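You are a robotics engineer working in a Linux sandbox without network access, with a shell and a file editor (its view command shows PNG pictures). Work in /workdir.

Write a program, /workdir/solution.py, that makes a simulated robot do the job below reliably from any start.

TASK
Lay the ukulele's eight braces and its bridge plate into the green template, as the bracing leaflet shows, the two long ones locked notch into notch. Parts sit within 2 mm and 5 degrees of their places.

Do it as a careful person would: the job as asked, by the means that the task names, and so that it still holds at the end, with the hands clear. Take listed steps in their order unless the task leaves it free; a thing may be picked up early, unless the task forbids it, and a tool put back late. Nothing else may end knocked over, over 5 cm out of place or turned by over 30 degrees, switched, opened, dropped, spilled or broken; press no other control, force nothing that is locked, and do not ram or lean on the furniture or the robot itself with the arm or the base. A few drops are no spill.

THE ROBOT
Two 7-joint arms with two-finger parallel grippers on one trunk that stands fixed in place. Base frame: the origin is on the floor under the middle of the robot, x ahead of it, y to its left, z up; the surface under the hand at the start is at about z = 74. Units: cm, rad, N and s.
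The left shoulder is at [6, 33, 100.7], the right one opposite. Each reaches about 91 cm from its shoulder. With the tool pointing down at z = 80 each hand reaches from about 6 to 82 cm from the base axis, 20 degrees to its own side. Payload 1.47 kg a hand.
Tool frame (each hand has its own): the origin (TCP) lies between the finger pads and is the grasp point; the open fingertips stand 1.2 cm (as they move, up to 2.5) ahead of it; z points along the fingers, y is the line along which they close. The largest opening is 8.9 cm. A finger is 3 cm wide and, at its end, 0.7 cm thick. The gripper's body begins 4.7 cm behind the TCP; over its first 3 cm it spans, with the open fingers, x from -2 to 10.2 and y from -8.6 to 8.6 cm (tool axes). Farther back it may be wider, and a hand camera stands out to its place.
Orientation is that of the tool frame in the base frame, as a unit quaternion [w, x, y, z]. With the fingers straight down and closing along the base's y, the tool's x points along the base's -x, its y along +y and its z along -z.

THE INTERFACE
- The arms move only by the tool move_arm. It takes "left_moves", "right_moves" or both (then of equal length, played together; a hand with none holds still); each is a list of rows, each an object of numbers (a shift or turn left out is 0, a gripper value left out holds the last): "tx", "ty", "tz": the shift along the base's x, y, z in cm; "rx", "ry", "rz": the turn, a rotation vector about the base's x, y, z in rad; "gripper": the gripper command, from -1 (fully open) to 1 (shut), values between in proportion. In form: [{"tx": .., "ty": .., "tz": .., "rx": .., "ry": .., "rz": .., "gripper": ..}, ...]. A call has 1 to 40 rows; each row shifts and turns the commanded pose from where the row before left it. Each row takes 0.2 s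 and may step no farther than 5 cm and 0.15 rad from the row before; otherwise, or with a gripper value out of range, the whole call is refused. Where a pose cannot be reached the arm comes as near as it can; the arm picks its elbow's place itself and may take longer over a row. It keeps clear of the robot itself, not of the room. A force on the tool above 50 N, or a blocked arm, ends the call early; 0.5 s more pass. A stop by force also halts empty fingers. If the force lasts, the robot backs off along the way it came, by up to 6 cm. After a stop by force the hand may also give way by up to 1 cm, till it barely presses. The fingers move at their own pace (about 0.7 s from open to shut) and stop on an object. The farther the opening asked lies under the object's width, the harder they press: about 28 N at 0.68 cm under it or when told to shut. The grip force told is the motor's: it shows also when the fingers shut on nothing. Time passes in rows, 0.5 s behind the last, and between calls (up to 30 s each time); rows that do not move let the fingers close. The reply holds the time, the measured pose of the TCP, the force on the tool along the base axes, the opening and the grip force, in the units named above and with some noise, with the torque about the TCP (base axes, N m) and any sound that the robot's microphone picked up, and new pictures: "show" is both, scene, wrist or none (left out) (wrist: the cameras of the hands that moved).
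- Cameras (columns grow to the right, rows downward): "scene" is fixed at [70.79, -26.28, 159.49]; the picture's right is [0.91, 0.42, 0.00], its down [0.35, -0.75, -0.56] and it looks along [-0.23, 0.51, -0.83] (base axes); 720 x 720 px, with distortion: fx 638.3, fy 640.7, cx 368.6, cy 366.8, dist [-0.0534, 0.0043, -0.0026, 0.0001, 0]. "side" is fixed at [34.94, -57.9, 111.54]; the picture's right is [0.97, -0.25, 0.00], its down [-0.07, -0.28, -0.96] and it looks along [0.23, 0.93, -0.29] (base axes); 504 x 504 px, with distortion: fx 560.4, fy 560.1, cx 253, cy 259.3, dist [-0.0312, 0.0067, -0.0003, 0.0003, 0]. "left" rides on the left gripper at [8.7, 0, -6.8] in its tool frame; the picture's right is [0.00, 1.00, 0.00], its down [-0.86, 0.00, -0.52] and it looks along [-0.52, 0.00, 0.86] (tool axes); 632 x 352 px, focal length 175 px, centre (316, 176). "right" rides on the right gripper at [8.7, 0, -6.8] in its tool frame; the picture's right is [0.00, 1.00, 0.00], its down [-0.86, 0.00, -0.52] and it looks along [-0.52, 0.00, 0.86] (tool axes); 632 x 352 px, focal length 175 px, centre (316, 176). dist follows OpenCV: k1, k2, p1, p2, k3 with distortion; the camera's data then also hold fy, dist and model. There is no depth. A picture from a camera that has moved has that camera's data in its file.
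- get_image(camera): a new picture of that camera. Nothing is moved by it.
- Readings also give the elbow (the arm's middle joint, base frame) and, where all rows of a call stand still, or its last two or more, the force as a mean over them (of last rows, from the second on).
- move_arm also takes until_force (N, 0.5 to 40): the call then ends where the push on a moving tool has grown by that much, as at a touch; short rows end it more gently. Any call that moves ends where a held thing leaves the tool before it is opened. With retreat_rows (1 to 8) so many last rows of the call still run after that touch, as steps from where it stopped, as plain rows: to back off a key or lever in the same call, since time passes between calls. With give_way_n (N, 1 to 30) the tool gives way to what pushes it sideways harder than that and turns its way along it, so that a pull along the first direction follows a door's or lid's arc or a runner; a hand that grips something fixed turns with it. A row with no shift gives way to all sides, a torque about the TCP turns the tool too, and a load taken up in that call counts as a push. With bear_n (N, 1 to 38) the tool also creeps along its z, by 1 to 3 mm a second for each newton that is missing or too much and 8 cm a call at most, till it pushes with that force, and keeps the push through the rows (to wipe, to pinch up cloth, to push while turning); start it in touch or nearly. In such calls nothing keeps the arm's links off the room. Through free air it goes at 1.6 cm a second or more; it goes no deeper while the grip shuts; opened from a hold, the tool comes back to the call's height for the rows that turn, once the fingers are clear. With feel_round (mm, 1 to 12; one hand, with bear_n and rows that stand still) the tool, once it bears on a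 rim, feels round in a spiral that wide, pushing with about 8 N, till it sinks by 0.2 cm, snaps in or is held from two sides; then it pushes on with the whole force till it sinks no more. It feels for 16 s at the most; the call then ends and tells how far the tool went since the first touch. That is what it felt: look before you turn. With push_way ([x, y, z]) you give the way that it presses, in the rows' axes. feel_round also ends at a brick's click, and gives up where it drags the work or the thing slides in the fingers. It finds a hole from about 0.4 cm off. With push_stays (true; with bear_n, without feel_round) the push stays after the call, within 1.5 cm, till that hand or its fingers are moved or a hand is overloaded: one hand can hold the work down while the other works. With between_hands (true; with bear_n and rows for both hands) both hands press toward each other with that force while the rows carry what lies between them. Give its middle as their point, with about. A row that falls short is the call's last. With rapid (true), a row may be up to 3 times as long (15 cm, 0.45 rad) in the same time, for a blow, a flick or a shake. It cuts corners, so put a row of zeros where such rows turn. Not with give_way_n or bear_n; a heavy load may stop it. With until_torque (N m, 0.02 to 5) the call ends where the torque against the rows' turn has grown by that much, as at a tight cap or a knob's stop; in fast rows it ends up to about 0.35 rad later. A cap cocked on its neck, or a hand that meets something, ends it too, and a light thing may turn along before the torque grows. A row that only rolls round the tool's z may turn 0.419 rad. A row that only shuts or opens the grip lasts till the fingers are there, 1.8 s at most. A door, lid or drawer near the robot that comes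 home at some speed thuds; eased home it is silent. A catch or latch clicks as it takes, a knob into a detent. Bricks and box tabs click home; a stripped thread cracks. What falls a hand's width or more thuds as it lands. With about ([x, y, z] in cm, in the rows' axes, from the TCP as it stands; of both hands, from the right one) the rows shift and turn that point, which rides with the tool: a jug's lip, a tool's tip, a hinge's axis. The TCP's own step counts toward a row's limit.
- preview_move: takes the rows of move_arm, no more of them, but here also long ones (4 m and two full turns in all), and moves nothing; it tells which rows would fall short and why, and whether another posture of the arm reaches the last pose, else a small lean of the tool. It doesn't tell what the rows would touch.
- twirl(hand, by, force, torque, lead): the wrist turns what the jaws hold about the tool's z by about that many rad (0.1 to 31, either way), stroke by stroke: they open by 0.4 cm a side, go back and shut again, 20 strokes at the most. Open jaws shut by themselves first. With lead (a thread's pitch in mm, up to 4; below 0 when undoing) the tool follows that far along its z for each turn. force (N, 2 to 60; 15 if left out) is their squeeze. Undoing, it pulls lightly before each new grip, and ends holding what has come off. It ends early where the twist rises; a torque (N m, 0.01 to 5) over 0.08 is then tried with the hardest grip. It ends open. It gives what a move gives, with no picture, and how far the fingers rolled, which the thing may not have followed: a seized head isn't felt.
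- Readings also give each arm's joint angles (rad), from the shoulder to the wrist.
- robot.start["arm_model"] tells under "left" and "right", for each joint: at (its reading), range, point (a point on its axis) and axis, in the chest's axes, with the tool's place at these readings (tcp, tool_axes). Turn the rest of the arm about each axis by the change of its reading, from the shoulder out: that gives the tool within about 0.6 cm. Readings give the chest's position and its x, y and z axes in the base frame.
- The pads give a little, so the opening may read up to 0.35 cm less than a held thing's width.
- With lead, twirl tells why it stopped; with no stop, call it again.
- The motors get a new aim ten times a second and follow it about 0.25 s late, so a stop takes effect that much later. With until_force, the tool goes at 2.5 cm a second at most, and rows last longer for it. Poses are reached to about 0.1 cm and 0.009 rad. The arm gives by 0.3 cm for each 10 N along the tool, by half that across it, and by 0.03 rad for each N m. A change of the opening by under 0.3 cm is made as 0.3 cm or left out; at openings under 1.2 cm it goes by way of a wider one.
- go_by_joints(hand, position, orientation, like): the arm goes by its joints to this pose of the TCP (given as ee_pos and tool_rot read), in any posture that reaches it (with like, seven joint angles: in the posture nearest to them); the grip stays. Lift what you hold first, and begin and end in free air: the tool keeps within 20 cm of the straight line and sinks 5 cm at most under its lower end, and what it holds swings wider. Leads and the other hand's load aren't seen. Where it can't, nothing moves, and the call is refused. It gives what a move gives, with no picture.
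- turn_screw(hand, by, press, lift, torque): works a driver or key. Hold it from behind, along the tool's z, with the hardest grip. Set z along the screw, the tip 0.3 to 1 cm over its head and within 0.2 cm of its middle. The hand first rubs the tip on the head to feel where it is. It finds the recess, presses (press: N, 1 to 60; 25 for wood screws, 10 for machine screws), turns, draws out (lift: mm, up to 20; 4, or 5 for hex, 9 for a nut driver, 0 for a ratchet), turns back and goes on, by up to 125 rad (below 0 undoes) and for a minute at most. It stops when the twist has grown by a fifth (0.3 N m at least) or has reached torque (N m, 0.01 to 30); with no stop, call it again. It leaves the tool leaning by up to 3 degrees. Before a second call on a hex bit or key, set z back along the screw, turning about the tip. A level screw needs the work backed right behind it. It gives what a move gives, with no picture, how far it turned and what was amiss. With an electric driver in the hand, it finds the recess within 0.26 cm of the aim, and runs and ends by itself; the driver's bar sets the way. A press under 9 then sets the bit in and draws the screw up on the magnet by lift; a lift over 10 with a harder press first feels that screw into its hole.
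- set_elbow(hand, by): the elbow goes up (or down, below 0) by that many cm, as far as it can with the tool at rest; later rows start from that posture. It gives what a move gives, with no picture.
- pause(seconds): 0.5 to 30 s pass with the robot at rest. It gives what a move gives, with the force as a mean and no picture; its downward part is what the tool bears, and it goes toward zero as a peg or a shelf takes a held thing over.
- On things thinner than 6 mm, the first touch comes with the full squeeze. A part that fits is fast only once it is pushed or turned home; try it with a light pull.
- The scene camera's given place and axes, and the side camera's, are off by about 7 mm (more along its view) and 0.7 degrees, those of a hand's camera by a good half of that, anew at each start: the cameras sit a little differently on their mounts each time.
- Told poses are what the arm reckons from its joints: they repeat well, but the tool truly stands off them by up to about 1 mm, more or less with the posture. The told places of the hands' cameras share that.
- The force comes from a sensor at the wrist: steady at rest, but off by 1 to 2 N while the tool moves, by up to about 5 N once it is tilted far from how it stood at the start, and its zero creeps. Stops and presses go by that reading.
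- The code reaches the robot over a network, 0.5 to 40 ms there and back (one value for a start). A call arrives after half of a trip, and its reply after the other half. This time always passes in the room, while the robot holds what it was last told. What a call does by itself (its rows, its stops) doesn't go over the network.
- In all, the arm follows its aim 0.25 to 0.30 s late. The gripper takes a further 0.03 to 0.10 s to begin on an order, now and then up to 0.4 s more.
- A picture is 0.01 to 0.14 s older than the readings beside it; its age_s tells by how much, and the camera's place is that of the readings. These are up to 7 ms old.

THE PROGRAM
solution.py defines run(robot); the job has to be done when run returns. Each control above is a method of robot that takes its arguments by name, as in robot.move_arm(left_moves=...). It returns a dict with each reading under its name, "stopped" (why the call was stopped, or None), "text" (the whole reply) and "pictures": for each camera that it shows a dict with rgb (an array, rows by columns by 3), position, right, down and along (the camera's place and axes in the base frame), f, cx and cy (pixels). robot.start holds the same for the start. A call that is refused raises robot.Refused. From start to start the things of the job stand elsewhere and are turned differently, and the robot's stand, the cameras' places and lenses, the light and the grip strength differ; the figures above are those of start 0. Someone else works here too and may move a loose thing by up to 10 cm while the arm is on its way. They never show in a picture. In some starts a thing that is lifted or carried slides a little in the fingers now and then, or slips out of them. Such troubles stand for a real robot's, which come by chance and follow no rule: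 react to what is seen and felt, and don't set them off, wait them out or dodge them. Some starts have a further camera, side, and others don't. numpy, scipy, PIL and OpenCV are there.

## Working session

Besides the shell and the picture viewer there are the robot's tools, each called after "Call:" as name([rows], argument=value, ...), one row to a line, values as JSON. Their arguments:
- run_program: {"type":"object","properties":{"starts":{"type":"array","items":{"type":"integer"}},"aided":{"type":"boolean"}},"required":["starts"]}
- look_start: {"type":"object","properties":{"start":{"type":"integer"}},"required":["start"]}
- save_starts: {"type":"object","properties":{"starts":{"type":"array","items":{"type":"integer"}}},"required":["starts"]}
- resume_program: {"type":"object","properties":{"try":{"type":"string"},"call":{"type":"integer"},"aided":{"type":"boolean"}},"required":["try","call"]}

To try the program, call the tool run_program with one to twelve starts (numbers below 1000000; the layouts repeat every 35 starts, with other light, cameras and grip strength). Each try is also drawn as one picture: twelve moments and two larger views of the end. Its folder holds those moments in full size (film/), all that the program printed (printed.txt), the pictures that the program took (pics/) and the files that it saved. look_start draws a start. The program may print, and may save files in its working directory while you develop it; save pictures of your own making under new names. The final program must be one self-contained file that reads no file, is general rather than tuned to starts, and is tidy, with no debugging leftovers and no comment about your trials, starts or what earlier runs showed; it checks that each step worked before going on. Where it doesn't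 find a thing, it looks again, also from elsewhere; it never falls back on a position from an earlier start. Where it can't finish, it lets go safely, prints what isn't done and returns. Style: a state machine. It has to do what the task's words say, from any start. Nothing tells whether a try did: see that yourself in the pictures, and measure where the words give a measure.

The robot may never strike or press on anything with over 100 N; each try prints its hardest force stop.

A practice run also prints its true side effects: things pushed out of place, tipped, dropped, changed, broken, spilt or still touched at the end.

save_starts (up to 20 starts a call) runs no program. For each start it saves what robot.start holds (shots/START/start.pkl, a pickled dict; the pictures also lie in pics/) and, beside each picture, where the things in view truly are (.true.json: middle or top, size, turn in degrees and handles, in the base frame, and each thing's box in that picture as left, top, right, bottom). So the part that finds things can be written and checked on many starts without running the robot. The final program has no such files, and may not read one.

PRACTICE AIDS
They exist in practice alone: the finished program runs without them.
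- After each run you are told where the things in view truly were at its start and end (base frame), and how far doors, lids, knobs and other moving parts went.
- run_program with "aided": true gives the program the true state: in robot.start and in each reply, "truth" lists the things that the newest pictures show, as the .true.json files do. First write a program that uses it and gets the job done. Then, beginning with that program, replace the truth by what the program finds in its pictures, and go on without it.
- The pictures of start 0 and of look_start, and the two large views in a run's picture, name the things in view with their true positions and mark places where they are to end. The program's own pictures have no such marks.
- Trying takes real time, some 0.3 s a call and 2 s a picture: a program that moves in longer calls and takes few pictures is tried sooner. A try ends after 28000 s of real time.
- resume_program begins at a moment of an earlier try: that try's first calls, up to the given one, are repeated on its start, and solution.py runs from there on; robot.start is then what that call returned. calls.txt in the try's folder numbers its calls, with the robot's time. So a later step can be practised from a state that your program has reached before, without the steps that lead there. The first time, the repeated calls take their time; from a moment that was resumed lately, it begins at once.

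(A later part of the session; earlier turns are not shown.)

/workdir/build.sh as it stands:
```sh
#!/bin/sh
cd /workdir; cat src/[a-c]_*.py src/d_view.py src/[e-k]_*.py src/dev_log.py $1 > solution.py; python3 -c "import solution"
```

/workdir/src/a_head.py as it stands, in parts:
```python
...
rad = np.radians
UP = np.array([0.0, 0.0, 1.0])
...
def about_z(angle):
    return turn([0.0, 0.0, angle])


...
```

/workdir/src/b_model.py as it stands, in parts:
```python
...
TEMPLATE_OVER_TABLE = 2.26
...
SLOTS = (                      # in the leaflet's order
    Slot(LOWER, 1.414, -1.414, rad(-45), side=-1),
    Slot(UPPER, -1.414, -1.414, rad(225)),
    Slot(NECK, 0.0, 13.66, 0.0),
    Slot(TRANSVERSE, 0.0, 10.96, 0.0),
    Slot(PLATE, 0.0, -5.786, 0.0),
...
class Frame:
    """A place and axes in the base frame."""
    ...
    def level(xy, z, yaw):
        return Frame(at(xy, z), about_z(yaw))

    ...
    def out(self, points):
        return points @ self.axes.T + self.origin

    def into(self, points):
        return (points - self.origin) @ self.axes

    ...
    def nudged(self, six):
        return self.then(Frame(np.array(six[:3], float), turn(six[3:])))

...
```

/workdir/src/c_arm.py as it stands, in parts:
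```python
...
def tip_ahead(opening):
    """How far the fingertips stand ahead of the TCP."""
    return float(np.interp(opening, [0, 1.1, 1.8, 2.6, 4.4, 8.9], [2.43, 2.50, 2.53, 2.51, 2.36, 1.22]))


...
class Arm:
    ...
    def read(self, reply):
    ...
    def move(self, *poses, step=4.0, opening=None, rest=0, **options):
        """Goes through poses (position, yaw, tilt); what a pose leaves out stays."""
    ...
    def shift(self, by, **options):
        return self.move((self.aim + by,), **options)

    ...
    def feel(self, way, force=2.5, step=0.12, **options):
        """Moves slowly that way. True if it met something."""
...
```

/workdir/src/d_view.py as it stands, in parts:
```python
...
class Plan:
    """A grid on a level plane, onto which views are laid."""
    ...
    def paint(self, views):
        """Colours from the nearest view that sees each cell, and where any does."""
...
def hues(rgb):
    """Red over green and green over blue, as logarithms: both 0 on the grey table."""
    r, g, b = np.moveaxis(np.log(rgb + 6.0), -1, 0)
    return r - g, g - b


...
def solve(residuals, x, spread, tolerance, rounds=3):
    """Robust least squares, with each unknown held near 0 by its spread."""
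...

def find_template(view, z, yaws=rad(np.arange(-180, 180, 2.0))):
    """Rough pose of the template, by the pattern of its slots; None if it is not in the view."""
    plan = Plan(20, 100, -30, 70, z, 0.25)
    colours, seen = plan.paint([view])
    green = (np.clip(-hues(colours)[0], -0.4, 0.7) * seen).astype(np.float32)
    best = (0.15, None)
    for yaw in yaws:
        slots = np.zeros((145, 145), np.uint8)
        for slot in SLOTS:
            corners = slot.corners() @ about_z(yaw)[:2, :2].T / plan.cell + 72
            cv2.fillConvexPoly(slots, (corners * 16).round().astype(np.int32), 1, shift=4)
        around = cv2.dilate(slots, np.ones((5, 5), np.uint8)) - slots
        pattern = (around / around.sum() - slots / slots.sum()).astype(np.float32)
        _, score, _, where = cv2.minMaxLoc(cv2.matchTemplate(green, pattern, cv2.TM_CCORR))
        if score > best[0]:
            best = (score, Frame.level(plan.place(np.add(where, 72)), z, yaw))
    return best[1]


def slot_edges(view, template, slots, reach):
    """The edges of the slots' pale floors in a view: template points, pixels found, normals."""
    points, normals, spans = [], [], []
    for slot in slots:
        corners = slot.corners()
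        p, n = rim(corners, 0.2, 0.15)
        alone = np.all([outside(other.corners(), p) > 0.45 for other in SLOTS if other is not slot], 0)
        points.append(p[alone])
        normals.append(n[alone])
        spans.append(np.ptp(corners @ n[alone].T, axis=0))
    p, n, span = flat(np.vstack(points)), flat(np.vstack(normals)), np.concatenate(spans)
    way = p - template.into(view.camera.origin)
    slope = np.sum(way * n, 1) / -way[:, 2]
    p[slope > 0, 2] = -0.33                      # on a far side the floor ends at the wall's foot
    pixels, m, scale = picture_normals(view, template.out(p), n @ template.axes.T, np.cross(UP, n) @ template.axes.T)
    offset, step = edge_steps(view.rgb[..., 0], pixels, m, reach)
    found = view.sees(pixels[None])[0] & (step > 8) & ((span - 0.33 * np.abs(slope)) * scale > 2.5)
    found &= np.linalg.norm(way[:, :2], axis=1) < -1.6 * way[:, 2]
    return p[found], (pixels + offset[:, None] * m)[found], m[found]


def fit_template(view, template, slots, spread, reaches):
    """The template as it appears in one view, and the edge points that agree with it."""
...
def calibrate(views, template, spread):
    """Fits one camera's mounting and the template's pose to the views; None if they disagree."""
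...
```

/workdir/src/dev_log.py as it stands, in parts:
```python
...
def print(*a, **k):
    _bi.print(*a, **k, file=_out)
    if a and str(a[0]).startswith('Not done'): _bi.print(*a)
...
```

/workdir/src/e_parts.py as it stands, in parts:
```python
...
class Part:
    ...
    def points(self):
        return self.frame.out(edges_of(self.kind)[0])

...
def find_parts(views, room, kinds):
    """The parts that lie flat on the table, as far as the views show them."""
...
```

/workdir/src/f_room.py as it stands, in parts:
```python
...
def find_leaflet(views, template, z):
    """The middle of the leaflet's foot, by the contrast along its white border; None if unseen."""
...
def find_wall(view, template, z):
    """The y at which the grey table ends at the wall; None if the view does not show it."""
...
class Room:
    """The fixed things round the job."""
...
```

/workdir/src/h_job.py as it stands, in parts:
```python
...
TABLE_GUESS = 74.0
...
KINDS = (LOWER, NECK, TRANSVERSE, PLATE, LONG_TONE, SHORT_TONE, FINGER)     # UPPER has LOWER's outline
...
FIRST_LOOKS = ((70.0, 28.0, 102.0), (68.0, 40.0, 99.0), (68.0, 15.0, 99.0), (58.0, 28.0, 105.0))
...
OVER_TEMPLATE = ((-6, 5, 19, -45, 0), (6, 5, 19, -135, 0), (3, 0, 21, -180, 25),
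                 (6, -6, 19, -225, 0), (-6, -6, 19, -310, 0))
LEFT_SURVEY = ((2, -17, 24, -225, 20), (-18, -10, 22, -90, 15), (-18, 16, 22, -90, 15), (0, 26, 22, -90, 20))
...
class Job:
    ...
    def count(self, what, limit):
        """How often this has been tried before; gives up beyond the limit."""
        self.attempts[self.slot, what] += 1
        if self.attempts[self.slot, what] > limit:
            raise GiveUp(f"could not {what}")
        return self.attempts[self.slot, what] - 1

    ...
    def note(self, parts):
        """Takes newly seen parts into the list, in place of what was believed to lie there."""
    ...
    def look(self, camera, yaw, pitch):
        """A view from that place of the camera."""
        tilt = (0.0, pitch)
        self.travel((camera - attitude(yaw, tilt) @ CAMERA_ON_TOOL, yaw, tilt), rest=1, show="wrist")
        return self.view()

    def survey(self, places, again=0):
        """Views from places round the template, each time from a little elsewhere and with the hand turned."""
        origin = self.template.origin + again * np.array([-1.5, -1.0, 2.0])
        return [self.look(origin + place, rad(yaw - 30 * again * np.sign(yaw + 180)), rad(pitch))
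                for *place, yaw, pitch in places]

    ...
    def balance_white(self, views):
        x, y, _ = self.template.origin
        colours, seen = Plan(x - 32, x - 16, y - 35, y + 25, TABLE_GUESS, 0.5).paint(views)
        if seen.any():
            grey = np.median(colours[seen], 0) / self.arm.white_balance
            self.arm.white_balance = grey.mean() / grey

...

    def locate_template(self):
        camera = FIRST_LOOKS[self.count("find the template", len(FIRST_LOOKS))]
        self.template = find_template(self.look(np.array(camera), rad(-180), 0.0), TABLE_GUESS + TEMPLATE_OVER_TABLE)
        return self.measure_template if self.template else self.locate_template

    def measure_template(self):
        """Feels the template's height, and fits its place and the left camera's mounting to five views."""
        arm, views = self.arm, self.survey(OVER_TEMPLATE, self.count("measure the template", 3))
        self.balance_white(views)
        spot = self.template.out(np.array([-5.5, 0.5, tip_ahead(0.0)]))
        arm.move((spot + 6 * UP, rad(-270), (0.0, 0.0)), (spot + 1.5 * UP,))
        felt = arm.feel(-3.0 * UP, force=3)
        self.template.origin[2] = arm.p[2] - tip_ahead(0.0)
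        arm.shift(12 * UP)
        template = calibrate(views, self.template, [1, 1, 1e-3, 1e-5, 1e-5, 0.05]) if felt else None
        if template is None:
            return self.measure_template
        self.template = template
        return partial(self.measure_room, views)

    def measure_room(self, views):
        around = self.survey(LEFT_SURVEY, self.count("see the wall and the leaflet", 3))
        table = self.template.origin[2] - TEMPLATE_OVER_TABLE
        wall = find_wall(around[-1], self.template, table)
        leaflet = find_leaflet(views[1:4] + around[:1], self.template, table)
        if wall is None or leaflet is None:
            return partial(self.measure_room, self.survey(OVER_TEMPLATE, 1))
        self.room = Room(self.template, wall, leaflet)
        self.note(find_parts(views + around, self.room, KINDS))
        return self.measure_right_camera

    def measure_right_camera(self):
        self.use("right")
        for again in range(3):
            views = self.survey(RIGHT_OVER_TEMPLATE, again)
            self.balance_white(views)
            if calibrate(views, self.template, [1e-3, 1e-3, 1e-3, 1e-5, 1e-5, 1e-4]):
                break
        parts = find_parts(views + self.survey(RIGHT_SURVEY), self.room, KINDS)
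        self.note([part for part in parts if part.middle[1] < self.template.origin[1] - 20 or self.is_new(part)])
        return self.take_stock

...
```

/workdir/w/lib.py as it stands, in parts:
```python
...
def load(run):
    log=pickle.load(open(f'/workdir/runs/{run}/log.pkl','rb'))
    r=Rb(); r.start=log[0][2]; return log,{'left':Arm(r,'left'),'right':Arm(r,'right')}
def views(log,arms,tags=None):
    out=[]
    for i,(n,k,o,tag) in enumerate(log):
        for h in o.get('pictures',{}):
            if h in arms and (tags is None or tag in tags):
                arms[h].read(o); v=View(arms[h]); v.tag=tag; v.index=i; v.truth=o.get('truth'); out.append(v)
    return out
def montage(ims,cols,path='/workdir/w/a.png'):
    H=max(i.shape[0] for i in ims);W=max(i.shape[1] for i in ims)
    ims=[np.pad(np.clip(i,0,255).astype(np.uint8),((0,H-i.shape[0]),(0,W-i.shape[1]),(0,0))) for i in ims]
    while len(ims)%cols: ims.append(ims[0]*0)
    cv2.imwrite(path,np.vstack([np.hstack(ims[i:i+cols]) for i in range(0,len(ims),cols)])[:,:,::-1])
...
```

```bash
cd /workdir; nproc; cat > w/t27.py <<'E'
# cache of calibration views
exec(open('/workdir/w/lib.py').read())
from multiprocessing import Pool
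cv2.setNumThreads(1)
runs={}
for d in sorted(glob.glob('/workdir/runs/0[234]*_start*'),reverse=True):
    s=int(d.split('start')[1])
    if s not in runs and os.path.exists(d+'/snap.pkl') and os.path.getsize(d+'/log.pkl')>5e6 and len(pickle.load(open(d+'/snap.pkl','rb')))>200: runs[s]=d.split('/')[-1]
def one(run):
    log,A=load(run); S=pickle.load(open(f'/workdir/runs/{run}/snap.pkl','rb')); e=S[max(S)]
    if log[1][3]!='get_ready' or not e['template']: return None
    A['left'].white_balance=e['cam']['left'][1]
    V=[v for v in views(log[:30],{'left':A['left']},('locate_template','measure_template','measure_room'))]
    T=Frame(*e['template']); out=[]
    for v in V:
        rough=find_template(v,T.origin[2],T.yaw+rad(np.arange(-4,4.1)))
        f=rough and fit_template(v,rough,SLOTS,[0.3,0.3,0.5,0.02,0.02,0.02],(3,3,2,2,1.5))[1]
        out.append((v.tag,(v.told.origin,v.told.axes),v.f,v.centre,f))
    return run,e['template'],out,log[0][2]['chest axes'] if 'chest axes' in log[0][2] else None
with Pool(4) as p: R=[r for r in p.map(one,list(runs.values())) if r]
pickle.dump(R,open('/workdir/w/cal.pkl','wb'))
for r in R[:12]: print(r[0],[f and len(f[0]) for *_,f in r[2]],r[3])
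print(len(R))
E
time python3 w/t27.py
```

```text
2
044_start6 [1095, 809, 712, 994, 1009, 966, 691, 709, 617, None] [[1.0, 0.0, 0.0], [0.0, 1.0, 0.0], [0.0, 0.0, 1.0]]
044_start34 [1080, 802, 683, 975, 976, 927, 698, 686, 615, None] [[1.0, 0.0004, 0.0], [-0.0004, 1.0, 0.0], [0.0, 0.0, 1.0]]
044_start32 [1106, 799, 697, 972, 989, 934, 718, 686, 628, None] [[1.0, 0.0004, 0.0], [-0.0004, 1.0, 0.0], [0.0, 0.0, 1.0]]
044_start24 [1078, 799, 713, 961, 968, 967, 630, 699, 581, None] [[1.0, 0.0004, 0.0], [-0.0004, 1.0, 0.0], [0.0, 0.0, 1.0]]
044_start23 [1091, 818, 703, 967, 995, 953, 708, 692, 645, None] [[1.0, 0.0, 0.0], [0.0, 1.0, 0.0], [0.0, 0.0, 1.0]]
044_start21 [1102, 799, 701, 978, 986, 949, 645, 706, 574, None] [[1.0, 0.0004, 0.0], [-0.0004, 1.0, 0.0], [0.0, 0.0, 1.0]]
044_start20 [1095, 806, 712, 992, 996, 959, 676, 707, 618, None] [[1.0, 0.0, 0.0], [0.0, 1.0, 0.0], [0.0, 0.0, 1.0]]
044_start16 [1107, None, None, None, None, 947, 751, 1039, None, 1103, 810, None, 672, 583, None] [[1.0, 0.0004, 0.0], [-0.0004, 1.0, 0.0], [0.0, 0.0, 1.0]]
044_start15 [1077, 801, 718, None, 1006, 964, None, 714, 599, None] [[1.0, 0.0, 0.0], [0.0, 1.0, 0.0], [0.0, 0.0, 1.0]]
044_start13 [1098, 825, 696, 944, 1003, 980, None, 712, 610, None] [[1.0, 0.0004, 0.0], [-0.0004, 1.0, 0.0], [0.0, 0.0, 1.0]]
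044_start100 [1099, 799, 701, 953, 978, 961, 651, 690, 574, None] [[1.0, 0.0004, 0.0], [-0.0004, 1.0, 0.0], [0.0, 0.0, 1.0]]
044_start10 [1096, 815, 690, 935, 972, 956, 661, 689, 593, None] [[1.0, 0.0, 0.0], [0.0, 1.0, 0.0], [0.0, 0.0, 1.0]]
85
real	0m34.142s
user	1m0.163s
sys	0m5.198s
```

```bash
cd /workdir; cat > w/t28.py <<'E'
exec(open('/workdir/w/lib.py').read())
R=pickle.load(open('/workdir/w/cal.pkl','rb'))
for r in R:
    n=[f and len(f[0]) for *_,f in r[2]]
    if any(not x or x<500 for x in n[:6]): print(r[0],n)
ims=[]
for run,idx in(('044_start16',(0,1,2,3,4,5)),('044_start15',(2,3))):
    log,A=load(run); V=views(log[:30],{'left':A['left']})
    ims+=[V[i].raw for i in idx]
montage(ims,2)
E
python3 w/t28.py
```

```text
044_start16 [1107, None, None, None, None, 947, 751, 1039, None, 1103, 810, None, 672, 583, None]
044_start15 [1077, 801, 718, None, 1006, 964, None, 714, 599, None]
032_start75 [1099, 815, 706, None, 965, 945, None, 689, 568, None]
032_start72 [1092, None, None, None, None, None, 799, None, None, None, 849, 803, None, 1071, None]
028_start54 [802, 724, 1020, 996, 967, None, 715, 617, None]
027_start41 [None, None, None, None, 968, 809, 1056, None, 1109, 862, None, 724, None, None]
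026_start29 [None, None, 1070, None, 964, None, 704, 647, None]
021_start27 [None, None, None, None, None, 865, None, None, None, 940, None, 713, 615, None]
```

View /workdir/w/a.png

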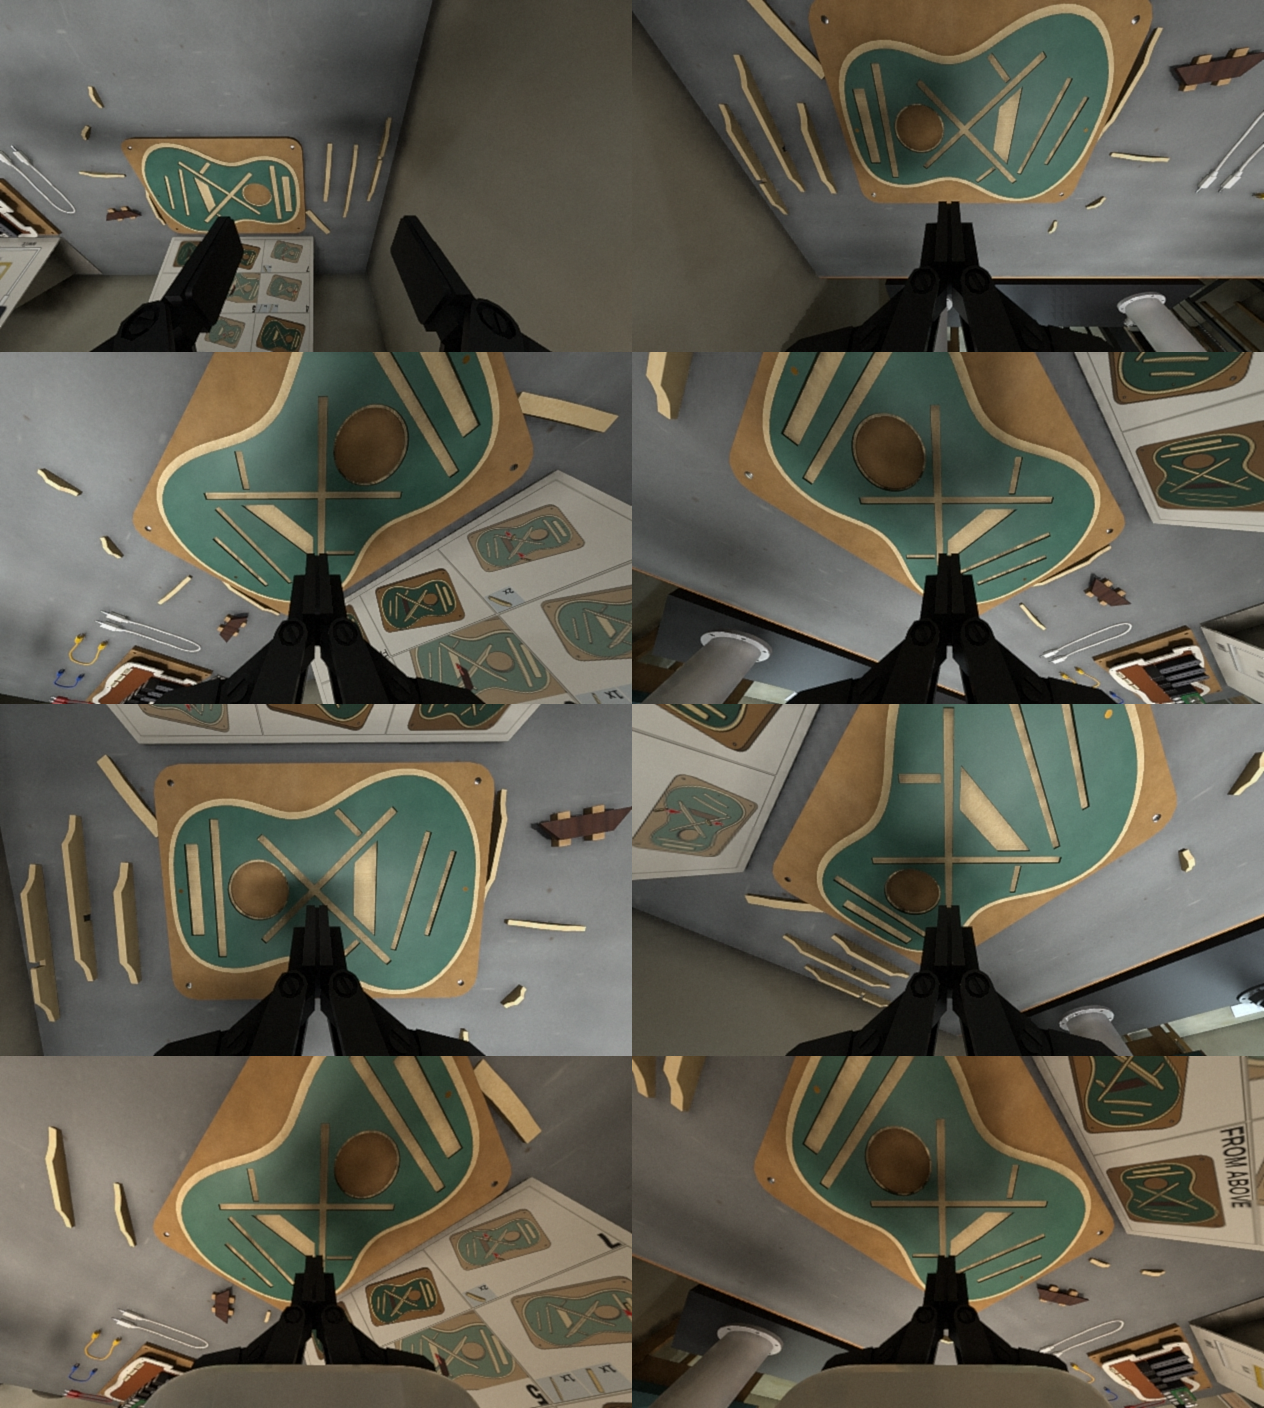

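```bash
cd /workdir; python3 - <<'E'
import re
p='/workdir/src/d_view.py'; t=open(p).read()
old=t[t.index('def find_template'):t.index('def slot_edges')]
new='''def find_template(view, z, yaws=rad(np.arange(-180, 180, 2.0))):
    """Rough pose of the template, by the pattern of its slots, at the height it seems to have; None if unseen."""
    plans, best = [Plan(20, 100, -30, 70, z + off, 0.25) for off in (-1.6, -0.8, 0.0, 0.8, 1.6)], (0.15, None)
    greens = [(np.clip(-hues(colours)[0], -0.4, 0.7) * seen).astype(np.float32)
              for colours, seen in (plan.paint([view]) for plan in plans)]
    for yaw in yaws:
        slots = np.zeros((145, 145), np.uint8)
        for slot in SLOTS:
            corners = slot.corners() @ about_z(yaw)[:2, :2].T / plans[0].cell + 72
            cv2.fillConvexPoly(slots, (corners * 16).round().astype(np.int32), 1, shift=4)
        around = cv2.dilate(slots, np.ones((5, 5), np.uint8)) - slots
        pattern = (around / around.sum() - slots / slots.sum()).astype(np.float32)
        for plan, green in zip(plans, greens):
            _, score, _, (column, row) = cv2.minMaxLoc(cv2.matchTemplate(green, pattern, cv2.TM_CCORR))
            if score > best[0]:
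                best = (score, Frame(plan.points[row + 72, column + 72].copy(), about_z(yaw)))
    return best[1]


'''
open(p,'w').write(t.replace(old,new))
E
time python3 w/t27.py; python3 - <<'E'
import pickle
R=pickle.load(open('/workdir/w/cal.pkl','rb'))
for r in R:
    n=[f and len(f[0]) for *_,f in r[2]]
    if any(not x or x<500 for x in n[:-1]): print(r[0],n)
E
```

```text
044_start6 [1095, 809, 712, 994, 1009, 966, 691, 709, 617, None] [[1.0, 0.0, 0.0], [0.0, 1.0, 0.0], [0.0, 0.0, 1.0]]
044_start34 [1080, 802, 683, 975, 976, 927, 698, 686, 615, None] [[1.0, 0.0004, 0.0], [-0.0004, 1.0, 0.0], [0.0, 0.0, 1.0]]
044_start32 [1106, 799, 697, 972, 989, 934, 718, 686, 628, None] [[1.0, 0.0004, 0.0], [-0.0004, 1.0, 0.0], [0.0, 0.0, 1.0]]
044_start24 [1078, 799, 713, 961, 968, 967, 630, 699, 581, None] [[1.0, 0.0004, 0.0], [-0.0004, 1.0, 0.0], [0.0, 0.0, 1.0]]
044_start23 [1092, 818, 703, 967, 995, 953, 708, 692, 645, None] [[1.0, 0.0, 0.0], [0.0, 1.0, 0.0], [0.0, 0.0, 1.0]]
044_start21 [1102, 799, 701, 978, 986, 949, 645, 706, 574, None] [[1.0, 0.0004, 0.0], [-0.0004, 1.0, 0.0], [0.0, 0.0, 1.0]]
044_start20 [1095, 806, 712, 992, 996, 959, 676, 707, 618, None] [[1.0, 0.0, 0.0], [0.0, 1.0, 0.0], [0.0, 0.0, 1.0]]
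044_start16 [1107, 792, 689, 931, 956, 946, 751, 1039, 1038, 1103, 810, 641, 672, 583, None] [[1.0, 0.0004, 0.0], [-0.0004, 1.0, 0.0], [0.0, 0.0, 1.0]]
044_start15 [1077, 801, 718, 997, 1006, 964, 679, 714, 600, None] [[1.0, 0.0, 0.0], [0.0, 1.0, 0.0], [0.0, 0.0, 1.0]]
044_start13 [1098, 825, 695, 946, 1003, 980, 665, 712, 612, None] [[1.0, 0.0004, 0.0], [-0.0004, 1.0, 0.0], [0.0, 0.0, 1.0]]
044_start100 [1099, 799, 701, 953, 978, 961, 651, 690, 574, None] [[1.0, 0.0004, 0.0], [-0.0004, 1.0, 0.0], [0.0, 0.0, 1.0]]
044_start10 [1096, 815, 690, 935, 972, 956, 661, 689, 593, None] [[1.0, 0.0, 0.0], [0.0, 1.0, 0.0], [0.0, 0.0, 1.0]]
85
real	1m27.350s
user	2m28.151s
sys	0m19.899s
```

```bash
cd /workdir; cat > w/t29.py <<'E'
exec(open('/workdir/w/lib.py').read())
R=pickle.load(open('/workdir/w/cal.pkl','rb'))
def cal(E,template,spread,sub=3):
    def proj(told,f,c,x,P):
        q=Frame(*told).nudged(x[:6]).into(P); return f*q[:,:2]/q[:,2:]+c
    def residuals(x):
        frame=template.nudged(x[6:12])
        return np.concatenate([np.sum((proj(t,f,c,x,frame.out(e[0][::sub]))-e[1][::sub])*e[2][::sub],1) for _,t,f,c,e in E])+x[12]
    x=np.zeros(13)
    for tol in (5.,1.): x=solve(residuals,x,np.r_[[0.5]*3,[0.012]*3,spread,0.3],tol/np.sqrt(sub)**0)
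    return template.nudged(x[6:12]),x,np.median(np.abs(residuals(x)))
sets={'5':[1,2,3,4,5],'0+5':[0,1,2,3,4,5],'5+s0':[1,2,3,4,5,6],'5+s012':[1,2,3,4,5,6,7,8],'all':[0,1,2,3,4,5,6,7,8],'5+s12':[1,2,3,4,5,7,8]}
for name,idx in sets.items():
    out=[]
    for run,T,V,ch in R:
        if len(V)!=10: continue
        T=Frame.level(T[0],T[0][2],0.0); t,x,m=cal([V[i] for i in idx],T,[1,1,1e-3,1e-5,1e-5,0.05],1)
        out.append([t.origin[0]-62,(t.origin[1]-25.7+2.5)%5-2.5,np.degrees(t.yaw),m])
    out=np.array(out); print(name,len(out),out.mean(0),out.std(0),np.abs(out).max(0))
E
time python3 w/t29.py
```

```text
5 42 [ 0.013  0.011 -0.046  0.118] [0.06  0.072 0.248 0.019] [0.18  0.155 0.625 0.192]
0+5 42 [ 0.015  0.011 -0.059  0.119] [0.06  0.072 0.239 0.016] [0.177 0.155 0.661 0.177]
5+s0 42 [ 0.014  0.01  -0.062  0.13 ] [0.06  0.072 0.145 0.016] [0.18  0.157 0.452 0.187]
5+s012 42 [0.005 0.007 0.019 0.167] [0.061 0.072 0.085 0.02 ] [0.193 0.164 0.21  0.219]
all 42 [0.007 0.007 0.02  0.165] [0.06  0.072 0.084 0.021] [0.189 0.163 0.204 0.213]
5+s12 42 [0.007 0.009 0.046 0.156] [0.061 0.072 0.084 0.021] [0.191 0.16  0.218 0.213]
real	0m8.241s
user	0m8.301s
sys	0m0.120s
```

```bash
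cd /workdir; cp -r src src_bak8; python3 - <<'E'
p='/workdir/src/h_job.py'; t=open(p).read()
old=t[t.index('    def locate_template'):t.index('    def measure_right_camera')]
new='''    def locate_template(self):
        camera, z = FIRST_LOOKS[self.count("find the template", len(FIRST_LOOKS))], TABLE_GUESS + TEMPLATE_OVER_TABLE
        rough = find_template(self.look(np.array(camera), rad(-180), 0.0), z)
        self.template = rough and Frame.level(rough.origin, z, rough.yaw)
        return self.measure_template if rough else self.locate_template

    def measure_template(self):
        """Feels the template's height, and fits its place and the left camera's mounting to views from all round."""
        arm, again = self.arm, self.count("measure the template and what stands round it", 6) % 3
        views = self.survey(OVER_TEMPLATE, again)
        self.balance_white(views)
        spot = self.template.out(np.array([-5.5, 0.5, tip_ahead(0.0)]))
        arm.move((spot + 6 * UP, rad(-270), (0.0, 0.0)), (spot + 1.5 * UP,))
        felt = arm.feel(-3.0 * UP, force=3)
        self.template.origin[2] = arm.p[2] - tip_ahead(0.0)
        arm.shift(12 * UP)
        if felt:
            around = self.survey(LEFT_SURVEY, again)
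            template = calibrate(views + around, self.template, [1, 1, 1e-3, 1e-5, 1e-5, 0.05])
            if template:
                self.template = template
                return partial(self.measure_room, views, around)
        return self.measure_template

    def measure_room(self, views, around):
        table = self.template.origin[2] - TEMPLATE_OVER_TABLE
        wall = find_wall(around[-1], self.template, table)
        leaflet = find_leaflet(views[1:4] + around[:1], self.template, table)
        if wall is None or leaflet is None:
            return self.measure_template
        self.room = Room(self.template, wall, leaflet)
        self.note(find_parts(views + around, self.room, KINDS))
        return self.measure_right_camera

'''
open(p,'w').write(t.replace(old,new))
E
./build.sh; cat > w/t30.py <<'E'
# right camera: do the calibration views find the template; camera error with 2 or 4 views
exec(open('/workdir/w/lib.py').read())
R=pickle.load(open('/workdir/w/cal.pkl','rb'))
for run,*_ in R[:40]:
    log,A=load(run); S=pickle.load(open(f'/workdir/runs/{run}/snap.pkl','rb')); e=S[max(S)]
    A['right'].white_balance=e['cam']['right'][1]
    V=[v for v in views(log[:60],{'right':A['right']},('measure_right_camera',)) if 'show' in log[v.index][1] and 'right_moves' in log[v.index][1]]
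    T=Frame(*e['template']); ok=calibrate(V[:2],T,[1e-3,1e-3,1e-3,1e-5,1e-5,1e-4]); a=A['right'].camera_error
    print(run,len(V),bool(ok),a[:3],np.degrees(a[3:]),'was',e['cam']['right'][0][:3])
E
python3 w/t30.py
```

```text
044_start6 4 True [-0.074  0.04  -0.691] [-0.443  0.312 -0.011] was [-0.073  0.04  -0.691]
044_start34 4 True [0.424 0.373 1.433] [ 0.127  0.006 -0.344] was [0.424 0.373 1.433]
044_start32 4 True [-0.055 -0.048 -0.522] [0.642 0.207 0.329] was [-0.055 -0.049 -0.522]
044_start24 4 True [ 0.039 -0.434 -0.316] [ 0.191 -0.033 -0.173] was [ 0.04  -0.434 -0.315]
044_start23 4 True [-0.031 -0.18  -0.816] [-0.197  0.247 -0.313] was [-0.031 -0.18  -0.817]
044_start21 4 True [ 0.033 -0.105 -0.27 ] [ 0.629 -0.101  0.274] was [ 0.033 -0.105 -0.27 ]
044_start20 4 True [-0.086  0.066  0.139] [-0.266 -0.111  0.477] was [-0.086  0.066  0.139]
044_start16 4 True [-0.211 -0.69  -0.189] [-1.16 -0.2  -0.45] was [-0.211 -0.69  -0.189]
044_start15 4 True [ 0.028 -0.195 -0.791] [ 0.22  -0.255  0.286] was [ 0.028 -0.195 -0.791]
044_start13 4 True [ 0.291 -0.481 -0.31 ] [-0.601 -0.671  0.346] was [ 0.291 -0.481 -0.31 ]
044_start100 4 True [ 0.349 -0.031 -0.606] [-0.387 -0.191  0.413] was [ 0.349 -0.031 -0.606]
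044_start10 4 True [-0.379 -0.283 -0.459] [-0.567 -0.443 -0.337] was [-0.379 -0.283 -0.459]
035_start205 4 True [ 0.304  0.073 -1.209] [-0.902  0.082  0.22 ] was [ 0.302  0.197 -1.026]
035_start170 4 True [-0.199 -0.225  0.18 ] [-0.054 -0.422  0.183] was [-0.199 -0.225  0.18 ]
035_start135 4 True [ 0.153  0.466 -0.147] [ 0.287  0.407 -0.092] was [ 0.152  0.466 -0.147]
033_start83 4 True [ 0.269 -0.214  0.006] [-0.507 -0.173  0.444] was [ 0.269 -0.214  0.006]
033_start82 4 True [ 0.3   -0.489 -0.45 ] [-0.551 -0.142  0.113] was [ 0.3   -0.489 -0.45 ]
033_start81 4 True [-0.057 -0.3   -0.345] [-1.243 -0.333 -0.113] was [-0.057 -0.3   -0.345]
033_start80 4 True [ 0.168 -0.321 -0.34 ] [-0.057  0.072  0.382] was [ 0.168 -0.32  -0.339]
033_start79 4 True [-0.237 -0.359  0.168] [-0.582  0.146 -0.234] was [-0.237 -0.359  0.168]
033_start78 4 True [-0.351  0.449  0.232] [ 0.614 -0.269 -0.154] was [-0.351  0.449  0.232]
033_start76 4 True [-0.174 -0.241 -0.032] [-0.784  0.04   0.29 ] was [-0.174 -0.241 -0.032]
032_start75 4 True [ 0.453  0.264 -0.023] [0.416 0.087 0.325] was [ 0.453  0.264 -0.023]
032_start74 4 True [-0.149 -0.079 -0.016] [-0.633  0.287  0.044] was [-0.149 -0.079 -0.016]
032_start73 4 True [ 0.024 -0.235  0.474] [ 0.148 -0.084  0.725] was [ 0.024 -0.235  0.474]
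032_start72 4 True [-0.3   -0.392 -1.239] [-0.687 -0.123 -0.669] was [-0.367 -0.288 -1.027]
032_start71 4 True [ 0.228 -0.454  0.89 ] [-0.641  0.187  0.509] was [ 0.382 -0.395  0.859]
032_start70 4 True [ 0.27  -0.055  0.083] [ 0.355 -0.215 -0.145] was [ 0.27  -0.055  0.083]
032_start69 4 True [ 0.011 -0.82  -0.926] [-0.998  0.001 -0.007] was [ 0.011 -0.82  -0.926]
032_start68 4 True [-0.033  0.281  1.6  ] [ 0.111  0.28  -0.474] was [-0.033  0.281  1.6  ]
032_start67 4 True [-0.291  0.277  0.443] [-0.221 -0.63  -0.178] was [-0.291  0.277  0.443]
032_start66 4 True [ 0.036 -0.325  0.403] [-0.213 -0.108  0.335] was [ 0.037 -0.325  0.402]
032_start65 4 True [ 0.069  0.157 -0.283] [0.177 0.107 0.318] was [ 0.069  0.157 -0.283]
032_start64 4 True [ 0.14  -0.047 -0.424] [-0.57  -0.047 -0.037] was [ 0.14  -0.047 -0.423]
031_start62 4 True [ 0.212 -0.104  0.199] [-0.159  0.254  0.181] was [ 0.212 -0.104  0.199]
030_start59 4 True [-0.356 -0.125 -0.404] [-0.181  0.002 -0.12 ] was [-0.356 -0.125 -0.404]
029_start63 4 True [-0.119 -0.067 -0.081] [ 0.06  -0.149  0.324] was [-0.119 -0.067 -0.081]
029_start61 4 True [-0.102  0.422 -0.265] [0.567 0.003 0.38 ] was [-0.102  0.422 -0.265]
029_start60 4 True [-0.075 -0.224 -1.569] [-1.187 -0.029  0.08 ] was [ 0.018  0.171 -1.098]
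029_start58 4 True [-0.298 -0.53   0.43 ] [ 0.018  0.03  -0.321] was [-0.298 -0.53   0.43 ]
```

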